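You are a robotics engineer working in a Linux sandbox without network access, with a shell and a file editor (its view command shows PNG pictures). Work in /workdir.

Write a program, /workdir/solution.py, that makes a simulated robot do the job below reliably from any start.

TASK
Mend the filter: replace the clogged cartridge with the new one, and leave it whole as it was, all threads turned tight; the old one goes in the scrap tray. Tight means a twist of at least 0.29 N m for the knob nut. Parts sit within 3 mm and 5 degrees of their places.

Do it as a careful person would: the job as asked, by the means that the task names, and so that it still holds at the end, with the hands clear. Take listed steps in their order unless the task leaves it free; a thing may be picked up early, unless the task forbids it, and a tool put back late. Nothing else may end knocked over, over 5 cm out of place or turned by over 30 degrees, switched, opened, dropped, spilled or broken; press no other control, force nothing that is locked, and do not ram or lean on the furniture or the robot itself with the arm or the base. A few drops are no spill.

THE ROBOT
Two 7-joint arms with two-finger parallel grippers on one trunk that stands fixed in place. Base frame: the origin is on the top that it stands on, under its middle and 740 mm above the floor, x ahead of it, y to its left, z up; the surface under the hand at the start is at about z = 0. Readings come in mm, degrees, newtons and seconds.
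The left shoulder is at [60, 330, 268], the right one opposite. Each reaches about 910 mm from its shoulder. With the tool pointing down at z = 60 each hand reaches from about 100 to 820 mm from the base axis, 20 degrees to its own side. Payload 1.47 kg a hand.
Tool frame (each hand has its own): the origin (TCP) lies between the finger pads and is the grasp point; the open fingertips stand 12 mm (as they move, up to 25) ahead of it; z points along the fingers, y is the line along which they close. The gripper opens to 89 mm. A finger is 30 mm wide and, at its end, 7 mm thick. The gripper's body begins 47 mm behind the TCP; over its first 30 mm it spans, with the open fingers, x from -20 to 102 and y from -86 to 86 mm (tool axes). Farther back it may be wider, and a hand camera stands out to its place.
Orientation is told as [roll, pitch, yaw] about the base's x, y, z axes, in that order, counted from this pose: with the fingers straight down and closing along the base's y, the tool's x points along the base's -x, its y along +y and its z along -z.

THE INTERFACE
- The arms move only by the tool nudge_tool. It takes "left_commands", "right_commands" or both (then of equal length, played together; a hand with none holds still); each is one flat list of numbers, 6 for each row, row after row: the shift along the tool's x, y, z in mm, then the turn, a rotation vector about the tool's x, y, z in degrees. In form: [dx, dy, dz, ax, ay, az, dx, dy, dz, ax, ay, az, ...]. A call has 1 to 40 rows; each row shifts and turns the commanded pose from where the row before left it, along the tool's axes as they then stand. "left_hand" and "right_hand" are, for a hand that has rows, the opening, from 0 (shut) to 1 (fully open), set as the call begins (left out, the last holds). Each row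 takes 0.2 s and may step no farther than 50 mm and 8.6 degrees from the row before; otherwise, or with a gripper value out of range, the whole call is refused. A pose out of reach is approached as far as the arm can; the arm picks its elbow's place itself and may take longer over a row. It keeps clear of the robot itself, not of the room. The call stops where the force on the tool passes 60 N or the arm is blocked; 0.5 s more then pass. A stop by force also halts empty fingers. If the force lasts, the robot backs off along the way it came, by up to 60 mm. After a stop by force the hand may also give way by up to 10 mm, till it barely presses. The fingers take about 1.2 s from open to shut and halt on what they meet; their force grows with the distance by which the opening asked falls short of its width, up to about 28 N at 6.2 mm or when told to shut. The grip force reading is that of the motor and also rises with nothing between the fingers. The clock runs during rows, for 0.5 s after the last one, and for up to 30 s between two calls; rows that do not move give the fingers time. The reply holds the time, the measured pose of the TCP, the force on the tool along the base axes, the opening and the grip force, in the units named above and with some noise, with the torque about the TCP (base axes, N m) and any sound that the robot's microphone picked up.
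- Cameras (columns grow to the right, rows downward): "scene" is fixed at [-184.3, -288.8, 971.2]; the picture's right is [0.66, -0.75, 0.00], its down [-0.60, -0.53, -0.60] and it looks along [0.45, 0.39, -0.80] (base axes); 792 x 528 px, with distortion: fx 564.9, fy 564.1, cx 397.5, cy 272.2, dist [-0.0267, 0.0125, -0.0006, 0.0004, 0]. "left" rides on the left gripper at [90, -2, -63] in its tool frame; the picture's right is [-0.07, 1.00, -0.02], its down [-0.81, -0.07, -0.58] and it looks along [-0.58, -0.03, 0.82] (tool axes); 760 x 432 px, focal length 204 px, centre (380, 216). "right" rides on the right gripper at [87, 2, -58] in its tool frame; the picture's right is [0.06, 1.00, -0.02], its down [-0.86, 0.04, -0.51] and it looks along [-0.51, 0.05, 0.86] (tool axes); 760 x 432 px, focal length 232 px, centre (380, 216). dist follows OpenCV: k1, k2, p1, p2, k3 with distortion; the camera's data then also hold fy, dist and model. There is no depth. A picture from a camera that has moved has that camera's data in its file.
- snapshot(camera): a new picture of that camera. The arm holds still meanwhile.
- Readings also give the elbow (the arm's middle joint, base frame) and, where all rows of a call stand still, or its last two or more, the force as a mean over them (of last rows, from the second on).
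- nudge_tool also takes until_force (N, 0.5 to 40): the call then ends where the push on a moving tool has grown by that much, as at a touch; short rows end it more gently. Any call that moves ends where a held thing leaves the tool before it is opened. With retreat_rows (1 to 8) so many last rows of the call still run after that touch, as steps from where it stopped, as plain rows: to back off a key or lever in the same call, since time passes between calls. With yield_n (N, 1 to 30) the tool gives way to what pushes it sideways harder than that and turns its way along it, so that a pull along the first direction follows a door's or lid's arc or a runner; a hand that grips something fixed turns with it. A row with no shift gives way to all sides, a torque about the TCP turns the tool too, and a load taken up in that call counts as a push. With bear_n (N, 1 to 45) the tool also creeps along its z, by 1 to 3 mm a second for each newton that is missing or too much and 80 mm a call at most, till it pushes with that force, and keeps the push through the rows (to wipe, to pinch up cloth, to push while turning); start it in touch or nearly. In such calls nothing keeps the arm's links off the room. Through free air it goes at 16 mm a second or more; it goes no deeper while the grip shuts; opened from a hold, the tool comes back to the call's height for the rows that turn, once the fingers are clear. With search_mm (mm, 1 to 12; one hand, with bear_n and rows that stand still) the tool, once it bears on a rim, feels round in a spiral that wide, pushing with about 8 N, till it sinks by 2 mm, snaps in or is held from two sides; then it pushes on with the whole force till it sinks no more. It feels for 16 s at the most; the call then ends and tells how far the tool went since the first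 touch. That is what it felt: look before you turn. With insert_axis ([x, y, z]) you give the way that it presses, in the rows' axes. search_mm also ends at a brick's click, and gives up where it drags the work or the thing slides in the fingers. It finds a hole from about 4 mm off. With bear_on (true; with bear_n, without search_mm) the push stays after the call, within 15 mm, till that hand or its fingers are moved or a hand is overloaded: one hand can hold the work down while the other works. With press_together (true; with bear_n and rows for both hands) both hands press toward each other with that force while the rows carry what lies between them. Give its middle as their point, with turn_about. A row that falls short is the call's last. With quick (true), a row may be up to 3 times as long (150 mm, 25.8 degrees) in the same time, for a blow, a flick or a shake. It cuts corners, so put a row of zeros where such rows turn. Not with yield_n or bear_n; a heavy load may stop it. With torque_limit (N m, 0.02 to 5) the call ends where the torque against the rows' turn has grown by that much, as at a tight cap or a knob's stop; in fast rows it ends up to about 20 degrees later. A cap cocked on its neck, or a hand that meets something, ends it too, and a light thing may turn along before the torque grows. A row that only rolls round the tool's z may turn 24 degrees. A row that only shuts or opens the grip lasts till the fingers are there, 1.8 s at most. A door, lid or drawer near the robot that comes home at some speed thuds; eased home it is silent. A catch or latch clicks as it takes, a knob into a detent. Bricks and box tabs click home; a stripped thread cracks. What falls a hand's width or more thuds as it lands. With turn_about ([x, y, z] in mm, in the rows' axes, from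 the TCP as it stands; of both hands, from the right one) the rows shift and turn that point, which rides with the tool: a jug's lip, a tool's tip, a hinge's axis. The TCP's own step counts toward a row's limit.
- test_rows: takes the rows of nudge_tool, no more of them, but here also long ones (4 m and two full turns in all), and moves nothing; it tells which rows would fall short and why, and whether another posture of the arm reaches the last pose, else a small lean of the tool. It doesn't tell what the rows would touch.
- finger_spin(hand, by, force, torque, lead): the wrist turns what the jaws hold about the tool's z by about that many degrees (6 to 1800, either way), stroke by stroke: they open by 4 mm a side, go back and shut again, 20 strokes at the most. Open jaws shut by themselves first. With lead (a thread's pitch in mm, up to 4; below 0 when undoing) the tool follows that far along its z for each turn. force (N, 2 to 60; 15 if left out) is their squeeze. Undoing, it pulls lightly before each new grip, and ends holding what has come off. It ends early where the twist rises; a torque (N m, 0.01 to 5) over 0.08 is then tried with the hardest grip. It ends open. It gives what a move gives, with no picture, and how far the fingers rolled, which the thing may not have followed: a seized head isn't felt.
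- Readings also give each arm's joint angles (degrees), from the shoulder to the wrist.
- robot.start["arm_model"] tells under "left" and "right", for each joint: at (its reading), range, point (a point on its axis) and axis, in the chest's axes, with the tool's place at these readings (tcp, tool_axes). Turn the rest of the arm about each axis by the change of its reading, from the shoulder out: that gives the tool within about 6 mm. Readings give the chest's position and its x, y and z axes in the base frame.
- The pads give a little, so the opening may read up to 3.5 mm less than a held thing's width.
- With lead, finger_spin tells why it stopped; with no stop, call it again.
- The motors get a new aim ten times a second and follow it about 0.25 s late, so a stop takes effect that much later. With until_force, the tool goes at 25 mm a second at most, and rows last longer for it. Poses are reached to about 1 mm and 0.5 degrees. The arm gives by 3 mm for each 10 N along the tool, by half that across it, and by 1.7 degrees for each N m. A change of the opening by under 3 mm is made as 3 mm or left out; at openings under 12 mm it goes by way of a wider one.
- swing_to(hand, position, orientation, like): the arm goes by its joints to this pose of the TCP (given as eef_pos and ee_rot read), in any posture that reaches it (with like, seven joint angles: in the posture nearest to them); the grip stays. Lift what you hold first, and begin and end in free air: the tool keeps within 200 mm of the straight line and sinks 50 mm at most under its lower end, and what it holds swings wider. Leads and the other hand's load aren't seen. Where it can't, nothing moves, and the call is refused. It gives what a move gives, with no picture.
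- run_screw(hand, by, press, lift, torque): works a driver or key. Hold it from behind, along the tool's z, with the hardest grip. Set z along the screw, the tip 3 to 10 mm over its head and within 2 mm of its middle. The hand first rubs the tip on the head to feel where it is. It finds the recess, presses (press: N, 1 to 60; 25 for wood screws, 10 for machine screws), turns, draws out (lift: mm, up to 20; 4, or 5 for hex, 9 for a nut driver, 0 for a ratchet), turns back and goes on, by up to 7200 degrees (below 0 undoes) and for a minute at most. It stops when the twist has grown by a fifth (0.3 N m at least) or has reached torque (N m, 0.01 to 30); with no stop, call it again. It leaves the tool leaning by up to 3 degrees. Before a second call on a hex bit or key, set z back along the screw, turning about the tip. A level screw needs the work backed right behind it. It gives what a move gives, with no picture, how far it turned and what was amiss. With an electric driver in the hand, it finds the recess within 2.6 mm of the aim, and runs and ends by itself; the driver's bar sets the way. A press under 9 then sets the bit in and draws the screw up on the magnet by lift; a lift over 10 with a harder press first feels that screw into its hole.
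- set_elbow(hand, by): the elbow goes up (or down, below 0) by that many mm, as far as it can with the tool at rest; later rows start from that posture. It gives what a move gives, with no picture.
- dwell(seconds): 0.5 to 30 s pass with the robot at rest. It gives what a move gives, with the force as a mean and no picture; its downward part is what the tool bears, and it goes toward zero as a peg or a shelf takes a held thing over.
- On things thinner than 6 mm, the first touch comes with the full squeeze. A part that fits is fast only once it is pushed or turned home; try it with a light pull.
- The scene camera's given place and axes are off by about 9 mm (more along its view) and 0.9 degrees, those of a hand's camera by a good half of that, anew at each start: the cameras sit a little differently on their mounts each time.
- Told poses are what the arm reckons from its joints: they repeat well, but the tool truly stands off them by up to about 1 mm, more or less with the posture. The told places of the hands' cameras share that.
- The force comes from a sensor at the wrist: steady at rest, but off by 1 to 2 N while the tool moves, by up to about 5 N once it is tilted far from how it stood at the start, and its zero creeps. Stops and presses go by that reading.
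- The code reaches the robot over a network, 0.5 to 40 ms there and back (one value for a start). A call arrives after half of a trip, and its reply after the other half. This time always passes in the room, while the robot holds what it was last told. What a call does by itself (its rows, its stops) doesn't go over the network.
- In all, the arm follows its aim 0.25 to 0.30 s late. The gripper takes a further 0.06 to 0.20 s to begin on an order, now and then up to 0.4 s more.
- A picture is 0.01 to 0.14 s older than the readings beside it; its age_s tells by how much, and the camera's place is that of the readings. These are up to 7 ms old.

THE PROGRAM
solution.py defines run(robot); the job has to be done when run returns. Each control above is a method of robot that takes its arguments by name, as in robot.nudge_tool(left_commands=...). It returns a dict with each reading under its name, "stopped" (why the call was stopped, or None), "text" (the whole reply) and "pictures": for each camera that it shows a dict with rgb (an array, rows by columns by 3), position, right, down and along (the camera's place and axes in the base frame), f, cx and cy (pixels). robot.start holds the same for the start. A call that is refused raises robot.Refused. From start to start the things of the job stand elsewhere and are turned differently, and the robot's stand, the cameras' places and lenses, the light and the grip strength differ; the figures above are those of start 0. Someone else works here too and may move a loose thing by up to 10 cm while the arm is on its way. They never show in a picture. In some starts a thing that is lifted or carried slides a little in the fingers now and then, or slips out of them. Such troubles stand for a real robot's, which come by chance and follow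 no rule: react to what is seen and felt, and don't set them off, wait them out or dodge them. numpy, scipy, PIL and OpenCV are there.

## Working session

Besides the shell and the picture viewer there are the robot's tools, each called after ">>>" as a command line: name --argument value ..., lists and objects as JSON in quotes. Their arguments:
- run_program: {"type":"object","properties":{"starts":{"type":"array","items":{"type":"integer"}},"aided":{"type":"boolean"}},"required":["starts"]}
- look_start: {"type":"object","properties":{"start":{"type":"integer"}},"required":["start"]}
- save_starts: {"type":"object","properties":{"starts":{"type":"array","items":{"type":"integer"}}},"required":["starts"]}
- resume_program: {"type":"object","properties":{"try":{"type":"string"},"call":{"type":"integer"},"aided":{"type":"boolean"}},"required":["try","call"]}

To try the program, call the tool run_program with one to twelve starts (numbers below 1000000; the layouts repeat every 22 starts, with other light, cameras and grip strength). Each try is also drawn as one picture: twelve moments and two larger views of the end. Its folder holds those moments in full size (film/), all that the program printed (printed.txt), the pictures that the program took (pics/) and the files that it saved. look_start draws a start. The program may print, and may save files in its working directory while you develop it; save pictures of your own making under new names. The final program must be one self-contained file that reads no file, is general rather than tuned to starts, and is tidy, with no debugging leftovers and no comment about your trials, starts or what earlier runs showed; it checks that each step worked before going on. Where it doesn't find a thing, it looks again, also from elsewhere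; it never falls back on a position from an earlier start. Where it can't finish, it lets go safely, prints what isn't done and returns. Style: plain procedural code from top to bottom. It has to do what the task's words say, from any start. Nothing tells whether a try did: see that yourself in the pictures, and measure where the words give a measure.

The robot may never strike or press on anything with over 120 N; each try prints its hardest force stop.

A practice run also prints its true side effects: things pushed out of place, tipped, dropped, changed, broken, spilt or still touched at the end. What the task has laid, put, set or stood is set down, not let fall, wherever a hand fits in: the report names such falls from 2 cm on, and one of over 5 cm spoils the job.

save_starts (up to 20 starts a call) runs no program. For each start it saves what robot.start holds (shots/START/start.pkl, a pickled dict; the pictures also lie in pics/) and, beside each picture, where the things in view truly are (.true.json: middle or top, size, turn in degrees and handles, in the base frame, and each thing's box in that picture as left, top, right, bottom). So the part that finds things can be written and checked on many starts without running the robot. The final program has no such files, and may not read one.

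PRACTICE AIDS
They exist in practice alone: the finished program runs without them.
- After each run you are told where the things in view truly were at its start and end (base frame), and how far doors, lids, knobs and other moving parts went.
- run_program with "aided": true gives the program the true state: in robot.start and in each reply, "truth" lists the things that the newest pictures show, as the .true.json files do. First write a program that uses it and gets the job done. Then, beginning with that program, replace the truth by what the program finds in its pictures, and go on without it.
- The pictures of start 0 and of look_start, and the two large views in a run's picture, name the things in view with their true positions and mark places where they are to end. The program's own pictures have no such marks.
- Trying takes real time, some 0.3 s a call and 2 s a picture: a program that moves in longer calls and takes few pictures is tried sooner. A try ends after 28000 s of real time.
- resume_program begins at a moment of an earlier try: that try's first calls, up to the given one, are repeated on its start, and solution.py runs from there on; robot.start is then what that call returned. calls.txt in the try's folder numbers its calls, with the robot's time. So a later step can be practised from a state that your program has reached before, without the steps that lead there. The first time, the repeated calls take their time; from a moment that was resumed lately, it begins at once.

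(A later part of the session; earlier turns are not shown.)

>>> run_program --starts '[12,13,14,15,16,17,19,20,21,1]' --aided true

```text
start 12: the program did not end by itself; ended at 375 s after 272 calls; force stops 2, the hardest at 82 N; side effects: none; picture: runs/018_start12/film.png
truly, at the start (base frame, mm): filter housing middle [222.0, -39.0, 69.0], turned -76.0 degrees; new cartridge middle [295.0, 301.0, 34.0], turned -24.0 degrees; filter cover middle [222.0, -39.0, 98.0], turned -76.0 degrees; knob nut middle [222.0, -39.0, 145.0], turned 8.0 degrees; clogged cartridge middle [222.0, -39.0, 59.0], turned -76.0 degrees; tray top [266.0, -310.0, -5.0], turned -93.0 degrees; scrap tray middle [266.0, -310.0, 8.0], turned -93.0 degrees; leaflet middle [554.0, 230.0, 124.0], turned -70.0 degrees
truly, at the end (base frame, mm): filter housing middle [222.0, -39.0, 69.0], turned -76.0 degrees; new cartridge middle [222.0, -39.0, 59.0], turned -32.0 degrees; filter cover middle [577.0, -119.0, 29.0], turned -124.0 degrees; knob nut middle [240.0, 163.0, 3.0], turned 154.0 degrees; clogged cartridge middle [268.0, -311.0, 38.0], turned -131.0 degrees; tray top [266.0, -310.0, -5.0], turned -93.0 degrees; leaflet middle [554.0, 230.0, 124.0], turned -70.0 degrees; scrap tray middle [266.0, -310.0, 8.0], turned -93.0 degrees
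Trying to put the cover back: the cover slipped out of the fingers.
Trying to put the cover back: the hand was stopped in row 4 (right hand): the force on the tool passed its limit at 68 N (the readings are from after the stop); the commanded pose is now the measured one.
Trying to put the cover back: the hand was stopped in row 2 (right hand): the force on the tool passed its limit at 82 N (the readings are from after the stop); the commanded pose is now the measured one.

start 13: the program did not end by itself; ended at 426 s after 311 calls; force stops 0; side effects: none; picture: runs/018_start13/film.png
truly, at the start (base frame, mm): filter housing middle [336.0, -8.0, 73.0], turned -34.0 degrees; new cartridge middle [295.0, 158.0, 38.0], turned 95.0 degrees; filter cover middle [336.0, -8.0, 104.0], turned -34.0 degrees; knob nut middle [336.0, -8.0, 150.0], turned 92.0 degrees; clogged cartridge middle [336.0, -8.0, 63.0], turned -34.0 degrees; tray top [262.0, -283.0, -2.0], turned -101.0 degrees; leaflet middle [624.0, 168.0, 127.0], turned -91.0 degrees; scrap tray middle [262.0, -283.0, 10.0], turned -101.0 degrees
truly, at the end (base frame, mm): filter housing middle [336.0, -8.0, 73.0], turned -34.0 degrees; new cartridge middle [335.0, -8.0, 63.0], turned 86.0 degrees; filter cover middle [336.0, -9.0, 104.0], turned -180.0 degrees; knob nut middle [267.0, 120.0, 6.0], turned 162.0 degrees; clogged cartridge middle [262.0, -282.0, 41.0], turned -70.0 degrees; tray top [262.0, -283.0, -2.0], turned -101.0 degrees; leaflet middle [624.0, 168.0, 127.0], turned -91.0 degrees
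Trying to put the cover back: the cover slipped out of the fingers.
Trying to screw the knob nut on tight: the knob nut slipped out of the fingers.

start 14: the program ran to its end; ended at 545 s after 549 calls; force stops 0; side effects: none; picture: runs/018_start14/film.png
truly, at the start (base frame, mm): filter housing middle [291.0, 0.0, 76.0], turned -93.0 degrees; new cartridge middle [352.0, 202.0, 40.0], turned 96.0 degrees; filter cover middle [291.0, 0.0, 107.0], turned -93.0 degrees; knob nut middle [291.0, 0.0, 155.0], turned 130.0 degrees; clogged cartridge middle [291.0, 0.0, 66.0], turned -93.0 degrees; tray top [304.0, -220.0, -1.0], turned -89.0 degrees; leaflet middle [555.0, 172.0, 127.0], turned -94.0 degrees; scrap tray middle [304.0, -220.0, 12.0], turned -89.0 degrees
truly, at the end (base frame, mm): filter housing middle [291.0, 0.0, 76.0], turned -93.0 degrees; new cartridge middle [352.0, 202.0, 40.0], turned 96.0 degrees; filter cover middle [494.0, -150.0, 30.0], turned -140.0 degrees; knob nut middle [151.0, 166.0, 7.0], turned -115.0 degrees; clogged cartridge middle [232.0, 239.0, 22.0], turned 14.0 degrees; tray top [304.0, -220.0, -1.0], turned -89.0 degrees; scrap tray middle [304.0, -220.0, 12.0], turned -89.0 degrees
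Trying to put the clogged cartridge in the scrap tray: the clogged cartridge slipped out of the fingers.
Trying to put the clogged cartridge in the scrap tray: the clogged cartridge slipped out of the fingers.
Trying to put the clogged cartridge in the scrap tray: the clogged cartridge slipped out of the fingers.
Trying to put the clogged cartridge in the scrap tray: the clogged cartridge slipped out of the fingers.
Not done: put the clogged cartridge in the scrap tray; fit the new cartridge; put the cover back; screw the knob nut on tight
t 545.0 calls 549 scale 1.025 table -5.9

start 15: the program ran to its end; ended at 963 s after 692 calls; force stops 1, the hardest at 60 N; side effects: rf tray was pushed out of place; picture: runs/018_start15/film.png
truly, at the start (base frame, mm): filter housing middle [264.0, 20.0, 72.0], turned -102.0 degrees; new cartridge middle [223.0, 180.0, 36.0], turned -74.0 degrees; filter cover middle [264.0, 20.0, 103.0], turned -102.0 degrees; knob nut middle [264.0, 20.0, 149.0], turned -102.0 degrees; clogged cartridge middle [264.0, 20.0, 62.0], turned -102.0 degrees; tray top [265.0, -259.0, -4.0], turned -85.0 degrees; leaflet middle [404.0, 395.0, 124.0], turned -83.0 degrees; scrap tray middle [265.0, -259.0, 9.0], turned -85.0 degrees
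truly, at the end (base frame, mm): filter housing middle [265.0, 20.0, 72.0], turned -103.0 degrees; new cartridge middle [265.0, 20.0, 62.0], turned -87.0 degrees; filter cover middle [265.0, 20.0, 103.0], turned -57.0 degrees; knob nut middle [351.0, -189.0, 14.0], turned -78.0 degrees; clogged cartridge middle [280.0, -203.0, 40.0], turned -136.0 degrees; tray top [279.0, -204.0, -4.0], turned -78.0 degrees; scrap tray middle [279.0, -204.0, 9.0], turned -78.0 degrees
Trying to put the cover back: the cover slipped out of the fingers.
Trying to screw the knob nut on tight: the knob nut slipped out of the fingers.
Trying to screw the knob nut on tight: the knob nut cannot be stood up.
Trying to screw the knob nut on tight: the knob nut cannot be stood up.
Trying to screw the knob nut on tight: the knob nut cannot be stood up.
Not done: screw the knob nut on tight
t 963.0 calls 692 scale 1.007 table -8.6

start 16: the program ran to its end; ended at 868 s after 732 calls; force stops 0; side effects: none; picture: runs/018_start16/film.png
truly, at the start (base frame, mm): filter housing middle [357.0, -17.0, 77.0], turned -86.0 degrees; new cartridge middle [176.0, 252.0, 41.0], turned 35.0 degrees; filter cover middle [357.0, -17.0, 107.0], turned -86.0 degrees; knob nut middle [357.0, -17.0, 153.0], turned -86.0 degrees; clogged cartridge middle [357.0, -17.0, 67.0], turned -86.0 degrees; tray top [318.0, -242.0, 1.0], turned -81.0 degrees; leaflet middle [542.0, 172.0, 130.0], turned -73.0 degrees; scrap tray middle [318.0, -242.0, 16.0], turned -81.0 degrees
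truly, at the end (base frame, mm): filter housing middle [357.0, -17.0, 77.0], turned -86.0 degrees; new cartridge middle [315.0, 194.0, 24.0], turned -25.0 degrees; filter cover middle [195.0, 120.0, 31.0], turned -59.0 degrees; knob nut middle [150.0, -45.0, 9.0], turned -105.0 degrees; clogged cartridge middle [319.0, -242.0, 45.0], turned -114.0 degrees; tray top [318.0, -242.0, 1.0], turned -81.0 degrees; scrap tray middle [318.0, -242.0, 16.0], turned -81.0 degrees
Trying to fit the new cartridge: the new cartridge slipped out of the fingers.
Trying to fit the new cartridge: the new cartridge cannot be stood up.
Trying to fit the new cartridge: the new cartridge cannot be stood up.
Trying to fit the new cartridge: the new cartridge cannot be stood up.
Not done: fit the new cartridge; put the cover back; screw the knob nut on tight
t 867.8 calls 732 scale 1.002 table -3.1

start 17: the program ran to its end; ended at 381 s after 668 calls; force stops 0; side effects: none; picture: runs/018_start17/film.png
truly, at the start (base frame, mm): filter housing middle [306.0, -35.0, 73.0], turned -140.0 degrees; new cartridge middle [271.0, 164.0, 39.0], turned 14.0 degrees; filter cover middle [306.0, -35.0, 101.0], turned -140.0 degrees; knob nut middle [306.0, -35.0, 145.0], turned -140.0 degrees; clogged cartridge middle [306.0, -35.0, 64.0], turned -140.0 degrees; tray top [291.0, -239.0, 3.0], turned -88.0 degrees; leaflet middle [588.0, 209.0, 131.0], turned -88.0 degrees; scrap tray middle [291.0, -239.0, 17.0], turned -88.0 degrees
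truly, at the end (base frame, mm): filter housing middle [306.0, -35.0, 73.0], turned -140.0 degrees; new cartridge middle [390.0, 150.0, 39.0], turned 154.0 degrees; filter cover middle [165.0, 120.0, 31.0], turned -113.0 degrees; knob nut middle [480.0, -136.0, 10.0], turned -56.0 degrees; clogged cartridge middle [292.0, -239.0, 44.0], turned -167.0 degrees; tray top [291.0, -239.0, 3.0], turned -88.0 degrees; scrap tray middle [291.0, -239.0, 17.0], turned -88.0 degrees
Trying to fit the new cartridge: the new cartridge slipped out of the fingers.
Trying to fit the new cartridge: the hand cannot get at the new cartridge.
Trying to fit the new cartridge: the hand cannot get at the new cartridge.
Trying to fit the new cartridge: the hand cannot get at the new cartridge.
Not done: fit the new cartridge; put the cover back; screw the knob nut on tight
t 381.4 calls 668 scale 0.927 table -0.4

start 19: the program ran to its end; ended at 797 s after 658 calls; force stops 0; side effects: none; picture: runs/018_start19/film.png
truly, at the start (base frame, mm): filter housing middle [142.0, -49.0, 76.0], turned -118.0 degrees; new cartridge middle [331.0, -153.0, 41.0], turned -109.0 degrees; filter cover middle [142.0, -49.0, 106.0], turned -118.0 degrees; knob nut middle [142.0, -49.0, 152.0], turned -12.0 degrees; clogged cartridge middle [142.0, -49.0, 66.0], turned -118.0 degrees; tray top [204.0, -360.0, 2.0], turned -95.0 degrees; leaflet middle [486.0, 170.0, 131.0], turned -102.0 degrees; scrap tray middle [204.0, -360.0, 15.0], turned -95.0 degrees
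truly, at the end (base frame, mm): filter housing middle [142.0, -50.0, 76.0], turned -118.0 degrees; new cartridge middle [331.0, -153.0, 41.0], turned -109.0 degrees; filter cover middle [271.0, 91.0, 32.0], turned -84.0 degrees; knob nut middle [187.0, 155.0, 10.0], turned -18.0 degrees; clogged cartridge middle [283.0, 227.0, 25.0], turned -20.0 degrees; tray top [204.0, -360.0, 2.0], turned -95.0 degrees; scrap tray middle [204.0, -360.0, 15.0], turned -95.0 degrees
Trying to put the clogged cartridge in the scrap tray: the clogged cartridge slipped out of the fingers.
Trying to put the clogged cartridge in the scrap tray: the clogged cartridge slipped out of the fingers.
Trying to put the clogged cartridge in the scrap tray: the clogged cartridge cannot be stood up.
Trying to put the clogged cartridge in the scrap tray: the clogged cartridge cannot be stood up.
Not done: put the clogged cartridge in the scrap tray; fit the new cartridge; put the cover back; screw the knob nut on tight
t 796.6 calls 658 scale 0.968 table -1.1

start 20: the program ran to its end; ended at 709 s after 532 calls; force stops 0; side effects: none; picture: runs/018_start20/film.png
truly, at the start (base frame, mm): filter housing middle [215.0, -62.0, 71.0], turned -140.0 degrees; new cartridge middle [213.0, 193.0, 35.0], turned -79.0 degrees; filter cover middle [215.0, -62.0, 102.0], turned -140.0 degrees; knob nut middle [215.0, -62.0, 148.0], turned -140.0 degrees; clogged cartridge middle [215.0, -62.0, 61.0], turned -140.0 degrees; tray top [207.0, -379.0, -5.0], turned -92.0 degrees; leaflet middle [570.0, 108.0, 123.0], turned -112.0 degrees; scrap tray middle [207.0, -379.0, 9.0], turned -92.0 degrees
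truly, at the end (base frame, mm): 
Trying to fit the new cartridge: the new cartridge slipped out of the fingers.
Trying to screw the knob nut on tight: the knob nut slipped out of the fingers.
The filter is mended.
t 708.7 calls 532 scale 1.007 table -8.9

start 21: the program ran to its end; ended at 656 s after 979 calls; force stops 0; side effects: none; picture: runs/018_start21/film.png
truly, at the start (base frame, mm): filter housing middle [245.0, 47.0, 72.0], turned -167.0 degrees; new cartridge middle [217.0, 301.0, 38.0], turned 16.0 degrees; filter cover middle [245.0, 47.0, 101.0], turned -167.0 degrees; knob nut middle [245.0, 47.0, 145.0], turned -167.0 degrees; clogged cartridge middle [245.0, 47.0, 62.0], turned -167.0 degrees; tray top [241.0, -214.0, 0.0], turned -90.0 degrees; leaflet middle [569.0, 146.0, 129.0], turned -94.0 degrees; scrap tray middle [241.0, -214.0, 14.0], turned -90.0 degrees
truly, at the end (base frame, mm): filter housing middle [245.0, 47.0, 72.0], turned -167.0 degrees; new cartridge middle [245.0, 47.0, 62.0], turned 49.0 degrees; filter cover middle [198.0, 487.0, 33.0], turned -179.0 degrees; knob nut middle [437.0, -176.0, 8.0], turned -113.0 degrees; clogged cartridge middle [243.0, -214.0, 42.0], turned 162.0 degrees; scrap tray middle [241.0, -214.0, 14.0], turned -90.0 degrees
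Trying to take the cover off: the cover slipped out of the fingers.
Trying to put the cover back: the cover slipped out of the fingers.
Trying to put the cover back: the cover is not to be seen.
Trying to put the cover back: the cover is not to be seen.
Trying to put the cover back: the cover is not to be seen.
Not done: put the cover back; screw the knob nut on tight
t 655.7 calls 979 scale 0.943 table -2.9

start 1: the program did not end by itself; ended at 769 s after 587 calls; force stops 0; side effects: none; picture: runs/018_start1/film.png
truly, at the start (base frame, mm): filter housing middle [213.0, 128.0, 73.0], turned -94.0 degrees; new cartridge middle [212.0, 271.0, 39.0], turned 93.0 degrees; filter cover middle [213.0, 128.0, 101.0], turned -94.0 degrees; knob nut middle [213.0, 128.0, 146.0], turned 55.0 degrees; clogged cartridge middle [213.0, 128.0, 63.0], turned -94.0 degrees; tray top [260.0, -184.0, 2.0], turned -85.0 degrees; leaflet middle [456.0, 217.0, 130.0], turned -91.0 degrees; scrap tray middle [260.0, -184.0, 15.0], turned -85.0 degrees
truly, at the end (base frame, mm): filter housing middle [213.0, 128.0, 73.0], turned -94.0 degrees; new cartridge middle [212.0, 271.0, 39.0], turned 93.0 degrees; filter cover middle [451.0, -105.0, 30.0], turned 149.0 degrees; knob nut middle [151.0, -45.0, 9.0], turned -168.0 degrees; clogged cartridge middle [241.0, -30.0, 23.0], turned -16.0 degrees; tray top [260.0, -186.0, 2.0], turned -85.0 degrees; scrap tray middle [260.0, -186.0, 15.0], turned -85.0 degrees
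Trying to put the clogged cartridge in the scrap tray: the clogged cartridge slipped out of the fingers.
Trying to put the clogged cartridge in the scrap tray: the clogged cartridge cannot be stood up.
Trying to put the clogged cartridge in the scrap tray: the clogged cartridge cannot be stood up.
Trying to put the clogged cartridge in the scrap tray: the clogged cartridge cannot be stood up.
Not done: put the clogged cartridge in the scrap tray; fit the new cartridge; put the cover back; screw the knob nut on tight
```

```bash
cd /workdir && ls dev runs | head -120 && wc -l dev/core.py dev/wrap.py dev/x3.py && cat dev/wrap.py dev/x3.py dev/sum.sh dev/lg.sh dev/ed.py
```

```text
dev:
base.py
core.py
e1.py
e10.py
e2.py
e3.py
e4.py
e5.py
e6.py
e7.py
e8.py
e9.py
ed.py
kin.py
lg.sh
p1.py
p2.py
rec.py
slides.py
sum.sh
t1.py
t2.py
t3.py
t4.py
t5.py
wrap.py
x1.py
x2.py
x3.py

runs:
003_start0
004_start0
005_start0
006_start19
007_start0
008_start0
009_start1
009_start10
009_start14
009_start15
009_start16
009_start17
009_start18
009_start19
009_start20
009_start3
009_start6
009_start7
010_start0
010_start1
010_start2
010_start3
010_start4
010_start5
010_start6
010_start7
011_start6
012_start6
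013_start0
014_start8
015_start0
015_start1
015_start10
015_start11
015_start2
015_start3
015_start4
015_start5
015_start6
015_start7
015_start8
015_start9
016_start9
017_start1
017_start12
017_start13
017_start14
017_start15
017_start16
017_start17
017_start18
017_start19
017_start20
017_start21
017_start6
018_start1
018_start12
018_start13
018_start14
018_start15
018_start16
018_start17
018_start19
018_start20
018_start21
  991 dev/core.py
   71 dev/wrap.py
   15 dev/x3.py
 1077 total


# ======== development wrapper
import pickle as _pk, time as _tm, traceback as _tb
_LOG=open('log.txt','w'); _REC=[]; _T={}; _N=[0,0]
def _f(v):
    if isinstance(v,dict): return 'pic'
    if isinstance(v,(np.ndarray,list,tuple)):
        try: return '['+' '.join('%.1f'%x for x in np.hstack(v)[:8])+']'
        except Exception: return str(v)[:30]
    if isinstance(v,(float,np.floating)): return '%.2f'%v
    return str(v)[:60]
def _log(*a): print(*a,file=_LOG,flush=True)
class _Proxy:
    def __init__(s,r): s._r=r; s.start=r.start; s.Refused=r.Refused
    def __getattr__(s,n):
        fn=getattr(s._r,n)
        def w(**kw):
            _N[0]+=1
            try: r=fn(**kw)
            except Exception as e:
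                _log('  #%d %s REFUSED %s'%(_N[0],n,e)); raise
            t=r.get('truth') or []; t=t['things'] if isinstance(t,dict) else t
            for o in t:
                q=_T.get(o['name'])
                if q and 'centre' in o and o['name']!={'cover':'filter cover'}.get(job.held,job.held) and (np.linalg.norm(np.subtract(o['centre'],q['centre']))>2.5 or abs((o['yaw']-q['yaw']+180)%360-180)>(1.5 if 'housing' in o['name'] else 400)): _log('  MOVED',o['name'],_f(q['centre']),q['yaw'],'->',_f(o['centre']),o['yaw'],'tilt',o['tilt'],'seen at #%d'%_N[0])
                _T[o['name']]=o
            if n=='test_rows':
                if 'fall short' in r['text']: _log('  #%d test'%_N[0],r['text'][28:130].replace('\n',' '))
                return r
            if n=='snapshot':
                p=r['pictures'][kw['camera']]
                _REC.append(dict(n=_N[0],cam={k:v for k,v in p.items() if k!='rgb'},truth=dict(_T),tool=tool(),state={k:_pk.loads(_pk.dumps(v)) for k,v in vars(job).items() if k not in('robot','reading','pictures')},stack=[f.name for f in _tb.extract_stack()[-12:-1] if f.name not in('w','g','run')]))
                _log('  #%d snap'%_N[0]); return r
            opt={k:(round(v,2) if isinstance(v,float) else v) for k,v in kw.items() if not k.endswith('commands') and k not in('position','orientation','like')}
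            line='  #%d t%.0f %s %s rot%s F%s Tz%.2f o%.1f %s'%(_N[0],r['time_s'],n[:5],_f(r['right_eef_pos']),_f(r['right_ee_rot']),_f(r['right_ft_force']),r['right_wrist_torque'][2],r['right_opening'],opt or '')
            nm={'cover':'filter cover'}.get(job.held,job.held)
            if nm in {o['name'] for o in t}:
                o=_T[nm]; R=Rotation.from_euler('xyz',r['right_ee_rot'],degrees=True).as_matrix()@DOWN
                line+=' INHAND %s tilt %s yaw %s'%(_f(R.T@(np.array(o['centre'])-r['right_eef_pos'])),o['tilt'],o['yaw'])
            if r['stopped']: line+=' STOP '+r['stopped'][:70]
            for l in r['text'].split('\n'):
                if not l.startswith(('time_s','left','right_','chest','right joints','stopped','head')): line+=' | '+l[:110]
            _log(line); return r
        return w
def _trace(n):
    fn=globals()[n]
    def g(*a,**k):
        quiet=n in('find_fallen','turning_grip','find','height_of','stance','tighten','stroke_range','solve_sights')
        if not quiet: _log('>',n,*map(_f,a))
        try: r=fn(*a,**k)
        except Exception as e:
            _log('!',n,repr(e)); raise
        ex=''
        if n in('find','height_of','locate','grip','solve_sights','find_again'):
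            name=a[1] if n=='find' else NUT if n=='solve_sights' else a[0]; o=_T.get({'cover':'filter cover','housing':'filter housing','rod':'filter housing'}.get(name,name))
            if not quiet or n=='solve_sights': ex=' top '+_f(job.top[name])
            if o: ex+=' TRUE %s tilt %s'%(_f([*o['centre'][:2],o['foot_top_z'][1]]),o['tilt'])
        if quiet or ex: _log('<',n,*[_f(x) for x in a if not isinstance(x,dict)],'->',_f(r),ex)
        return r
    g.__name__=n; g.__doc__=fn.__doc__; globals()[n]=g
for _n,_v in list(globals().items()):
    if callable(_v) and getattr(_v,'__module__',None)==run.__module__ and not isinstance(_v,type) and (_n.startswith(('remove_','fit_','scrap_','measure_','stand_','check_')) or _n in 'find_fallen turning_grip turn_over find height_of solve_sights find_again stance stroke_range locate grip search calibrate survey set_down release lower_over_rod tighten unscrew screw_down recover'.split()): _trace(_n)
_run=run
def run(robot):
    t=robot.start.get('truth') or []
    for o in (t['things'] if isinstance(t,dict) else t): _T[o['name']]=o
    try: _run(_Proxy(robot))
    finally:
        _pk.dump(_REC,open('rec.pkl','wb'))
        print('t',job.reading['time_s'],'calls',_N[0],'scale %.3f table %.1f'%(job.scale,job.table))


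_G=grip; _PLAN=[]; _RNG=[]
def grip(name,*a,**k):
    _G(name,*a,**k)
    if not _RNG:
        _RNG.append(np.random.default_rng(SEED+int(abs(job.robot.start['right_eef_pos'][0])*10)))
        _PLAN.extend(_RNG[0].choice(['remove_cover','scrap_old','fit_new','fit_cover','fit_nut'],2,replace=False,p=[.15,.1,.2,.1,.45]))
    rng=_RNG[0]
    step=next((f.name for f in _tb.extract_stack() if f.name in _PLAN),None)
    if step:
        _PLAN.remove(step); rise()
        leans=[0,8,35,55] if name!=COVER else [55,60]
        pose = stance(np.r_[next(free_spots(name)), job.table + size(name,'height') + rng.uniform(40, 110)], job.offset, [rng.choice(leans),0], twist=rng.uniform(-120, 120))
        travel(pose); move(pose); _log('INJECT',name); jaws(89); jaws(0)
#!/bin/bash
for d in runs/$1_*; do echo "== $d"; grep -e INJECT -e '< find_fallen' -e '< turning_grip' -e '^! \(remove\|fit_\|scrap\|measure\|recover\)' -e 'MOVED leaflet' -e 'MOVED scrap' -e 'stops so far' -e 'REFUSED' $d/log.txt | sed -e 's/ cartridge//g; s/knob //g; s/< turning_grip .* ->/   grip/; s/< find_fallen//; s/\.[0-9]//g' | cut -c1-110 | head -${2:-14}; done
#!/bin/bash
# lg.sh run pattern before after : compact view of a log
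grep -m${5:-1} -B$3 -A$4 -- "$2" runs/$1/log.txt | grep -v -e ' snap$' -e 'dwell' -e '< stance' -e ' test ' | sed -e "s/nudge //; s/{'right_hand': \([0-9.]*\)}/h\1/; s/'until_force'/uf/; s/'torque_limit'/tl/; s/STOP stopped in row/STOP/; s/(right hand): //; s/the force on the tool changed by as muc/force/; s/INHAND/IN/; s/tilt 0//; s/knob nut/nut/g; s/ cartridge//g; s/<generator[^>]*>//; s/^  //" | cut -c1-${W:-150}
import re
def put(name,new,path='/workdir/dev/core.py'):
    s=open(path).read()
    m=re.search(r'^def %s\(.*?(?=^\S|\Z)'%name,s[:],re.S|re.M) if False else None
    i=s.index('\ndef %s('%name)+1
    m=re.search(r'\n\n\n(?=\S)',s[i:]); j=i+m.start() if m else len(s.rstrip('\n'))
    new=new.strip('\n')
    s=s[:i]+new+s[j:] if new else s[:i]+s[j+3:]
    open(path,'w').write(s)
def rep(a,b,path='/workdir/dev/core.py'):
    s=open(path).read(); assert s.count(a)==1,(s.count(a),a); open(path,'w').write(s.replace(a,b))
```

```bash
cd /workdir && sed -n 1,480p dev/core.py
```

```text
"""Mend the filter: swap its clogged cartridge for the new one and close it up tight.

The right hand works and looks; the left one stands aside. Lengths are mm, angles degrees.
A pose is [x, y, z, heading, lean]: the heading is the side on which the hand's camera sits,
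and the lean tips the fingers toward that side about their closing line, which stays level.
"""
from types import SimpleNamespace

import cv2
import numpy as np
from scipy import ndimage
from scipy.optimize import least_squares
from scipy.spatial.transform import Rotation

NUT, COVER, OLD, NEW = "knob nut", "cover", "clogged cartridge", "new cartridge"
CUP, ROD, TRAY = "housing", "rod", "scrap tray"

# Sizes at scale 1. `edge` and `near_edge` are the radii of the round edges on top by which a thing is measured
# from above and from close by (below 0: read from outside, as a hole's); `fitted` is that top's height over
# the table in the whole filter. The jaws take a standing part where it has its `width`, with the TCP so far
# `above` its top, and a fallen one at its `waist`, with the TCP so far `behind` its axis.
CARTRIDGE = dict(height=88, radius=27, edge=27, near_edge=-13, fitted=114, width=54, above=5, waist=44, behind=10)
SHAPES = {
    NUT: dict(height=24, radius=22, edge=-3.8, near_edge=-3.8, fitted=169, width=44, above=5, waist=18, behind=19),
    COVER: dict(height=69, radius=42, edge=16, near_edge=16, fitted=145, width=32, above=9, waist=28, behind=8),
    OLD: CARTRIDGE,
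    NEW: CARTRIDGE,
    CUP: dict(radius=42, edge=38, fitted=76),
    ROD: dict(radius=4, edge=-4, fitted=160),
    TRAY: dict(height=35, radius=105),
}
# Each part as a stack of cylinders (radius, foot, top), and the tilts at which it can come to rest.
CAPPED_TUBE = [(27, 0, 7), (26, 7, 81), (27, 81, 88), (13, 0, 88)]
BODIES = {NUT: [(8, 0, 12), (20.5, 12, 24), (3.8, 0, 24)], COVER: [(41.5, 0, 6), (38, 6, 45), (16, 45, 69)],
          OLD: CAPPED_TUBE, NEW: CAPPED_TUBE}
RESTS = {NUT: (0, 90, 38, 180), COVER: (0, 95, 137, 180), OLD: (0, 90), NEW: (0, 90)}
PLATE_RADIUS, TRAY_FLOOR, FINGERTIP = 115, 4, 25
PITCH, THREAD_LENGTH = 1.25, 9.5
TIGHT, TIGHT_AIM = 0.29, 0.43

SHOULDER, LEFT_SHOULDER = np.array([60.0, -330.0]), np.array([60.0, 330.0])
ROBOT_POSTS = [(*SHOULDER, 80, 380), (*LEFT_SHOULDER, 80, 380), (0, 0, 60, 600)]
DOWN = np.diag([-1.0, 1.0, -1.0])
UP = np.array([0.0, 0.0, 1.0])
LEANS = (0, 15, -15, 25, -25, 35, -35, 45, 55)
SURVEY = np.array([(280, -190, 400, 0, 10), (260, 130, 400, 0, 12), (400, -20, 400, 30, 25),
                   (300, 200, 360, 60, 25), (340, -330, 380, -20, 10)], float)
WORKING_POSTURE = [32, -46, 0, 129, -5, 88, 32]

job = SimpleNamespace()


class Trouble(Exception):
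    """A step did not go as it should."""


def size(name, what):
    return SHAPES[name][what] * job.scale


def apart(a, b):
    return float(np.hypot(a[0] - b[0], a[1] - b[1]))


def on_filter(name):
    return apart(job.top[name], job.top[CUP]) < 10


def in_tray(name):
    return apart(job.top[name], job.top[TRAY]) < 45


def stack_under_nut():
    """Note the places of the whole filter's parts from that of its knob."""
    for name in (COVER, OLD, CUP, ROD):
        job.top[name] = job.top[NUT] - (size(NUT, "fitted") - size(name, "fitted")) * UP


# ---------------------------------------------------------------- moving

def axes(heading, lean):
    return Rotation.from_euler("ZY", [heading, -lean], degrees=True).as_matrix() @ np.diag([1.0, -1.0, -1.0])


def direction(tilt, yaw):
    return Rotation.from_euler("ZY", [yaw, tilt], degrees=True).apply(UP)


def azimuth(point):
    return np.degrees(np.arctan2(point[1] - SHOULDER[1], point[0] - SHOULDER[0]))


def tool():
    turn = Rotation.from_euler("xyz", job.reading["right_ee_rot"], degrees=True).as_matrix()
    return np.array(job.reading["right_eef_pos"], float), turn @ DOWN


def here():
    place, turn = tool()
    return np.r_[place, np.degrees(np.arctan2([turn[0, 1], turn[2, 0]], [-turn[1, 1], -turn[2, 2]]))]


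def twist_of(pose):
    """A pose's heading counted from the arm's own; the last joint takes it up."""
    return (pose[3] - azimuth(pose) + 180) % 360 - 180


def at_height(pose, z):
    return np.r_[pose[:2], z, pose[3:]]


def path(poses, step, turn_step):
    """Poses in small steps from the present one through the given ones, on arcs round the shoulder."""
    stops = [np.array([apart(p, SHOULDER), azimuth(p), p[2], twist_of(p), p[4]]) for p in [here(), *poses]]
    for a, b in zip(stops, stops[1:]):
        d = b - a
        length = np.linalg.norm([d[0], np.radians(d[1]) * max(a[0], b[0]), d[2]])
        count = int(max(length / step, np.hypot(d[1] + d[3], d[4]) / turn_step)) + 1
        for reach, angle, z, twist, lean in np.linspace(a, b, count + 1)[1:]:
            yield np.r_[SHOULDER + reach * direction(90, angle)[:2], z, angle + twist, lean]


def rows_through(poses, step, turn_step):
    place, turn = tool()
    rows = []
    for pose in path(poses, step, turn_step):
        to, turned = pose[:3], axes(*pose[3:])
        rows.append(np.r_[turn.T @ (to - place), Rotation.from_matrix(turn.T @ turned).as_rotvec(degrees=True)])
        place, turn = to, turned
    return rows


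def nudge(rows, opening=None, **options):
    """Play rows with the right hand; returns why they were stopped, or None."""
    if opening is not None:
        options["right_hand"] = min(1.0, float(opening) / 89)
    for first in range(0, len(rows), 40):
        commands = [float(v) for v in np.ravel(rows[first:first + 40])]
        job.reading = job.robot.nudge_tool(right_commands=commands, **options)
        if job.held and job.reading["right_opening"] < size(job.held, "width") - 8:
            job.lost, job.held = job.held, None
            job.top[job.lost] = np.r_[here()[:2], job.table + size(job.lost, "height")]
            raise Trouble(f"the {job.lost} slipped out of the fingers")
        if job.reading["stopped"]:
            return job.reading["stopped"]
    return None


def jaws(opening):
    nudge(np.zeros((1, 6)), opening)


def move(pose, step=45, opening=None):
    for _ in range(2):
        stopped = nudge(rows_through([pose], step, 7.5), opening)
        if stopped:
            raise Trouble(f"the hand was {stopped}")
        if np.linalg.norm(here()[:3] - pose[:3]) < 8:
            return
    raise Trouble("the hand did not get where it should")


def feel(pose, step=4, force=4):
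    """Move slowly toward a pose; tells whether something was touched on the way."""
    return bool(nudge(rows_through([pose], step, 4), until_force=force))


def safe_height():
    """The TCP's height at which the fingers and their load pass over the filter."""
    hang = size(job.held, "height") + job.offset[2] if job.held else 25
    return job.table + size(NUT, "fitted") + hang + 15


def over(pose, lift=0):
    """A pose raised to the safe height, and drawn back where the left arm's shoulder overhangs it."""
    away = pose[:2] - LEFT_SHOULDER
    spread = 1 if CUP in job.top and apart(pose, job.top[CUP]) < 20 else max(1, 205 / np.linalg.norm(away))
    return np.r_[LEFT_SHOULDER + spread * away, max(pose[2], safe_height() + lift), pose[3:]]


def rise():
    if here()[2] < safe_height() - 3:
        move(over(here()), step=20 if job.held else 35)


def travel(pose, opening=None):
    """Go up, then across to above a pose; where the leaflet is in the way, go over it."""
    rise()
    for lift in range(0, 121, 30):
        way = [over(here(), lift), over(pose, lift)]
        crossing = [p for p in path(way, 20, 10) if p[2] > safe_height() + lift - 1]
        if all(room(p, job.leaflet, job.held) > 5 for p in crossing):
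            break
    for stop in [*way, over(pose)] if lift else [over(pose)]:
        move(stop, opening=opening)


def swing(hand, pose, like):
    angles = Rotation.from_matrix(axes(*pose[3:]) @ DOWN).as_euler("xyz", degrees=True)
    try:
        job.reading = job.robot.swing_to(hand=hand, position=list(pose[:3]), orientation=angles.tolist(), like=like)
    except job.robot.Refused:
        return False
    return not job.reading["stopped"]


# ---------------------------------------------------------------- choosing poses

def in_reach(poses):
    try:
        reply = job.robot.test_rows(right_commands=np.ravel(rows_through(poses, 120, 30)).tolist())
    except job.robot.Refused:
        return False
    return "fall short" not in reply["text"]


def posts(skip=None):
    """All that stands on the table, as upright cylinders: x, y, radius, top."""
    things = [(*top[:2], size(name, "radius"), top[2]) for name, top in job.top.items()
              if name not in (skip, job.held)]
    return np.vstack([ROBOT_POSTS, *things, job.leaflet])


def room(pose, obstacles, load=None):
    """The least distance between the hand with its load, taken as a set of balls, and the obstacles."""
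    balls = np.array([(0, 42, 8, 15), (0, 52, -20, 20), (0, 65, -65, 22), (82, 25, -70, 24),
                      (0, 0, -120, 50), (0, 0, -190, 50), (0, 0, -260, 55)], float)
    balls = np.vstack([balls, balls[:4] * [1, -1, 1, 1]])
    if load:
        balls = np.vstack([balls, [0, 0, size(load, "height") - 15, size(load, "radius") + 5]])
    centres = pose[:3] + balls[:, :3] @ axes(*pose[3:]).T
    beside = np.linalg.norm(centres[:, None, :2] - obstacles[:, :2], axis=2) - obstacles[:, 2]
    above = centres[:, 2:] - obstacles[:, 3]
    return (np.hypot(np.maximum(beside, 0), np.maximum(above, 0)) - balls[:, 3:]).min(initial=np.inf)


def stance(point, anchor, leans, skip=None, twist=0, lift=0, margins=(5,), headings=None):
    """A pose in reach and with room round the hand that brings `anchor` (tool axes) to a point, or None.

    The first margin and lean that work are taken, with a twist near the given one; the thing `skip` is no
    obstacle, and the hand must be able to go up from there to `lift` over its safe height.
    """
    obstacles = posts(skip)
    for margin in margins:
        for lean in leans:
            choices = []
            for heading in headings or azimuth(point) + np.arange(-135, 136, 15):
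                pose = np.r_[point - axes(heading, lean) @ anchor, heading, lean]
                gap = room(pose, obstacles)
                if gap > margin and abs(twist_of(pose)) < 150:
                    choices.append((abs(twist_of(pose) - twist) / 20 - min(gap, 20), pose))
            for _, pose in sorted(choices, key=lambda choice: choice[0]):
                if in_reach([over(here()), over(pose), at_height(pose, pose[2] + 35), pose, over(pose, lift)]):
                    return pose
    return None


def stance_at(name, point, anchor, leans, **options):
    """As `stance`, for work on a thing, where a tight place has to do."""
    pose = stance(point, anchor, leans, name, margins=(5, -10, -25), **options)
    if pose is None:
        raise Trouble(f"the hand cannot get at the {name}")
    return pose


def free_spots(name):
    """Bare places on the table for a thing, best first: roomy, handy and near the filter."""
    spots = np.mgrid[150:520:15, -480:300:15].reshape(2, -1).T.astype(float)
    obstacles = np.vstack([posts(name), [*job.top[CUP][:2], PLATE_RADIUS * job.scale, job.table]])
    gap = (np.linalg.norm(spots[:, None] - obstacles[:, :2], axis=2) - obstacles[:, 2]).min(axis=1)
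    reach = np.linalg.norm(spots - SHOULDER, axis=1)
    cost = np.linalg.norm(spots - job.top[CUP][:2], axis=1) - 6 * np.minimum(gap, 95)
    usable = (gap > size(name, "radius") + 15) & (reach > 290) & (reach < 600)
    for _ in range(6):
        if usable.any():
            best = spots[usable][cost[usable].argmin()]
            usable &= np.linalg.norm(spots - best, axis=1) > 70
            yield best


# ---------------------------------------------------------------- seeing

def look():
    return job.robot.snapshot(camera="right")["pictures"]["right"]


def camera(picture, fix):
    """A picture's true viewpoint and axes, given how the camera sits askew on its bracket."""
    told = np.array([picture["right"], picture["down"], picture["along"]]).T
    return picture["position"] + told @ fix[:3], told @ Rotation.from_rotvec(fix[3:], degrees=True).as_matrix()


def project(picture, points, fix):
    eye, turn = camera(picture, fix)
    seen = (points - eye) @ turn
    return seen[..., :2] / np.maximum(seen[..., 2:], 1) * picture["f"] + [picture["cx"], picture["cy"]]


def colours(picture, points):
    """The logarithm of the colours at a sheet of points; NaN outside the picture."""
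    pixels = project(picture, points, job.fix).astype(np.float32)
    rgb = cv2.remap(picture["rgb"].astype(np.float32), pixels[..., 0], pixels[..., 1], cv2.INTER_LINEAR,
                    borderValue=(np.nan,) * 3)
    return np.log(rgb + 10)


def sheet(centre, half, step):
    """A level square of points."""
    ticks = np.arange(-half, half + step / 2, step)
    return np.stack(np.broadcast_arrays(centre[0] + ticks[:, None], centre[1] + ticks, centre[2]), axis=-1)


def along_ray(picture, point, z):
    """Where the line of sight to a point crosses the height z."""
    eye = camera(picture, job.fix)[0]
    return eye + (point - eye) * (z - eye[2]) / (point[2] - eye[2])


def ring(image, radius):
    """For each pixel, the sorted values on a circle round it."""
    shifts = [np.float32([[1, 0, radius * np.cos(a)], [0, 1, radius * np.sin(a)]]) for a in np.arange(16) * np.pi / 8]
    return np.sort([cv2.warpAffine(image, s, image.shape[::-1], borderMode=cv2.BORDER_REPLICATE) for s in shifts], 0)


def likeness(name, view, mm):
    """How much each pixel of a view from above looks like the middle of a thing; mm is pixels per mm."""
    red, green, blue = (np.ascontiguousarray(view[..., k]) for k in range(3))
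    if name == NUT:
        orange = ring(red - (green + blue) / 2, 12 * mm)[0]
        return np.minimum(3 * orange - 0.9, ring(red, 9 * mm)[0] - ring(red, 1.5 * mm)[8])
    if name == COVER:
        shade = view.max(axis=2)
        return ring(shade, 23 * mm)[4] - np.maximum(ring(shade, 12 * mm)[13], ring(shade, 8 * mm)[11])
    if name == CUP:
        return ring(blue - red, 35 * mm)[3] - ring(blue - red, 42 * mm)[11]
    tint = view.min(axis=2) if name == NEW else 2 * green - blue
    band = ring(tint, 19.5 * mm)[1]
    return np.minimum(2 * (band - ring(tint, 34 * mm)[8]), band - ring(tint, 7 * mm)[6])


def outline(picture, radius, guess, reach):
    """Fit a level round edge near a guess; returns its middle and how clearly it shows."""
    angles = np.arange(60) * np.pi / 30
    spokes = np.c_[np.cos(angles), np.sin(angles), 0 * angles]
    sight = guess - camera(picture, job.fix)[0]
    if abs(radius) > 10 and np.hypot(*sight[:2]) > 0.2 * abs(sight[2]):
        spokes = spokes[radius * spokes @ sight > 0]  # from the side, one half merges with the wall under it
    middle = np.array(guess, float)
    for span in (reach, 3):
        ticks = np.maximum(abs(radius) + np.sign(radius) * np.arange(-span, span, 0.1), 0)
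        profiles = colours(picture, middle + spokes[:, None] * ticks[:, None])
        profiles = np.maximum(profiles, profiles.max(axis=2, keepdims=True) - 1)  # a faint channel is mostly noise
        seen = np.isfinite(profiles).all(axis=(1, 2))
        if seen.mean() < 0.6:
            return middle, 0
        own = np.median(profiles[seen, len(ticks) // 2 - 25], axis=0)
        change = np.tanh(np.linalg.norm(profiles[seen] - own, axis=2) / 1.5)
        slope = ndimage.gaussian_filter1d(change, 5, axis=1, order=1, mode="nearest")
        points = (middle + spokes[seen] * ticks[slope.argmax(axis=1), None])[:, :2]
        fit = least_squares(lambda v: np.r_[np.linalg.norm(points - v[:2], axis=1) - abs(radius) - v[2], [v[2]] * 6],
                            [*middle[:2], 0], loss="soft_l1", f_scale=0.3)
        middle[:2] = fit.x[:2]
    on_edge = np.abs(fit.fun[:-6]) < 0.9
    if on_edge.sum() < len(spokes) / 2 or abs(fit.x[2]) > 1.5 + abs(radius) / 20:
        return middle, 0
    return middle, 10 * slope.max(axis=1)[on_edge].sum() / len(spokes)


def find_tray(picture, guess, half):
    points = sheet(guess, half, 2)
    view = colours(picture, points)
    red = ndimage.binary_opening(view[..., 0] - view[..., 1:].max(axis=2) > 0.45, iterations=2)
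    if NUT in job.top:
        red &= np.linalg.norm(points - along_ray(picture, job.top[NUT] - 12 * UP, guess[2]), axis=2) > 45
    labels, count = ndimage.label(red)
    if count:
        patch = points[labels == np.bincount(labels[red]).argmax()]
        middle, sides, _ = cv2.minAreaRect(patch[:, :2].astype(np.float32))
        if min(sides) > 95 and 130 < max(sides) < 230:
            return np.r_[middle, guess[2]]
    return None


def find(picture, name, guess, half):
    """The middle of a thing's top, sought at the height of the guess and within `half` of it, or None."""
    if name == TRAY:
        return find_tray(picture, guess, half + 100)
    step = 1.0 if half < 200 else 2.0
    points = sheet(guess, half + 40, step)
    view = colours(picture, points)
    seen = np.isfinite(view[..., 0])
    if not seen.any():
        return None
    view[~seen] = np.median(view[seen], axis=0)
    score = likeness(name, view, job.scale / step)
    for other in (NUT, COVER, OLD, NEW):
        if other in job.top and other not in (name, job.held) and name != CUP and apart(job.top[other], guess) > 25:
            score[np.linalg.norm(points - along_ray(picture, job.top[other], guess[2]), axis=2) < 20] = 0
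    for _ in range(3):
        best = np.unravel_index(score.argmax(), score.shape)
        if score[best] < (0.55 if name == NEW else 0.35):
            break
        middle, clarity = outline(picture, size(name, "edge"), points[best], 3 if name == NUT else 6)
        if clarity:
            return middle
        score[np.linalg.norm(points - points[best], axis=2) < 15] = 0
    return None


def height_of(name, guess, slack):
    """The height of a part's top, from a slanted look; None if it is not within `slack` over or under the guess."""
    picture, z = look(), guess[2]
    for shifts in (np.arange(-slack, slack + 1, 2), [0]):
        fits = [outline(picture, size(name, "near_edge"), at_height(guess, z + shift), 3.5) for shift in shifts]
        seen, clarity = max(fits, key=lambda fit: fit[1])
        levels = seen[2] + np.arange(-9, 9, 0.1)
        misses = [apart(guess, along_ray(picture, seen, level)) for level in levels]
        best = np.argmin(np.hypot(misses, 0.1 * (levels - guess[2])))
        if clarity < 0.14 or misses[best] > 2.5:
            return None
        z = levels[best]
    return z if abs(z - guess[2]) <= slack else None


def look_down_on(point, height=0, twist=0):
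    """A picture from straight above a point, where an error in its height does not matter, or from near there."""
    for back in (0, 80, 160):
        eye = np.r_[point[:2] + (SHOULDER - point[:2]) * back / 700, max(point[2] + height, safe_height() + 75)]
        for lean in (8, 25, 40):
            pose = stance(eye + (lean - 8) * UP, job.eye, [lean], twist=twist)
            if pose is not None:
                travel(pose)
                return look()
    raise Trouble(f"the hand cannot look down on {np.round(point).tolist()}")


def sweep():
    """Pictures of the whole table from high up."""
    for pose in SURVEY:
        travel(pose)
        yield look()


def search(name, z):
    """Look for a thing all over the table."""
    for picture in sweep():
        found = find(picture, name, np.array([330, 0, z]), 480)
        if found is not None:
            return found
    raise Trouble(f"the {name} is not to be seen")


def locate(name):
    """Measure where a thing is now, with all that it is stacked with; returns the picture that shows it."""
    together = [other for other in job.top if other != job.held and on_filter(other)] if on_filter(name) else [name]
    for _ in range(4):
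        guess = job.top[name]
        picture = look_down_on(guess)
        found = find(picture, name, guess, 130)
        place = search(name, guess[2]) if found is None else found
        for other in together:
            job.top[other] = at_height(place, job.top[other][2])
        if found is not None and apart(found, guess) < 15:
            return picture
    raise Trouble(f"the {name} cannot be measured from above")


def map_leaflet(pictures):
    """The leaflet as posts: it rises backward from a long, straight, pale edge on the table."""
    pivot = np.array([450, 200, job.table])
    best, leaflet = 0.08, np.empty((0, 4))
    for angle in np.arange(-40, 41, 2):
        turn = Rotation.from_euler("z", angle, degrees=True).as_matrix()
        points = pivot + sheet(np.zeros(3), 500, 5)[50:150] @ turn.T
        pale = np.fmin.reduce([colours(picture, points).min(axis=2) for picture in pictures])
        step = np.fmax(pale[5:-1], pale[6:]) - np.fmax(pale[:-6], pale[2:-4])
        edge = ndimage.uniform_filter1d(np.nan_to_num(step).clip(0, 0.35), 84, axis=1, mode="constant")
        if edge.max() > best:
            best, foot = edge.max(), points[4:][np.unravel_index(edge.argmax(), edge.shape)]
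            back, side = np.mgrid[0:211:15, -225:226:15].reshape(2, -1)
```

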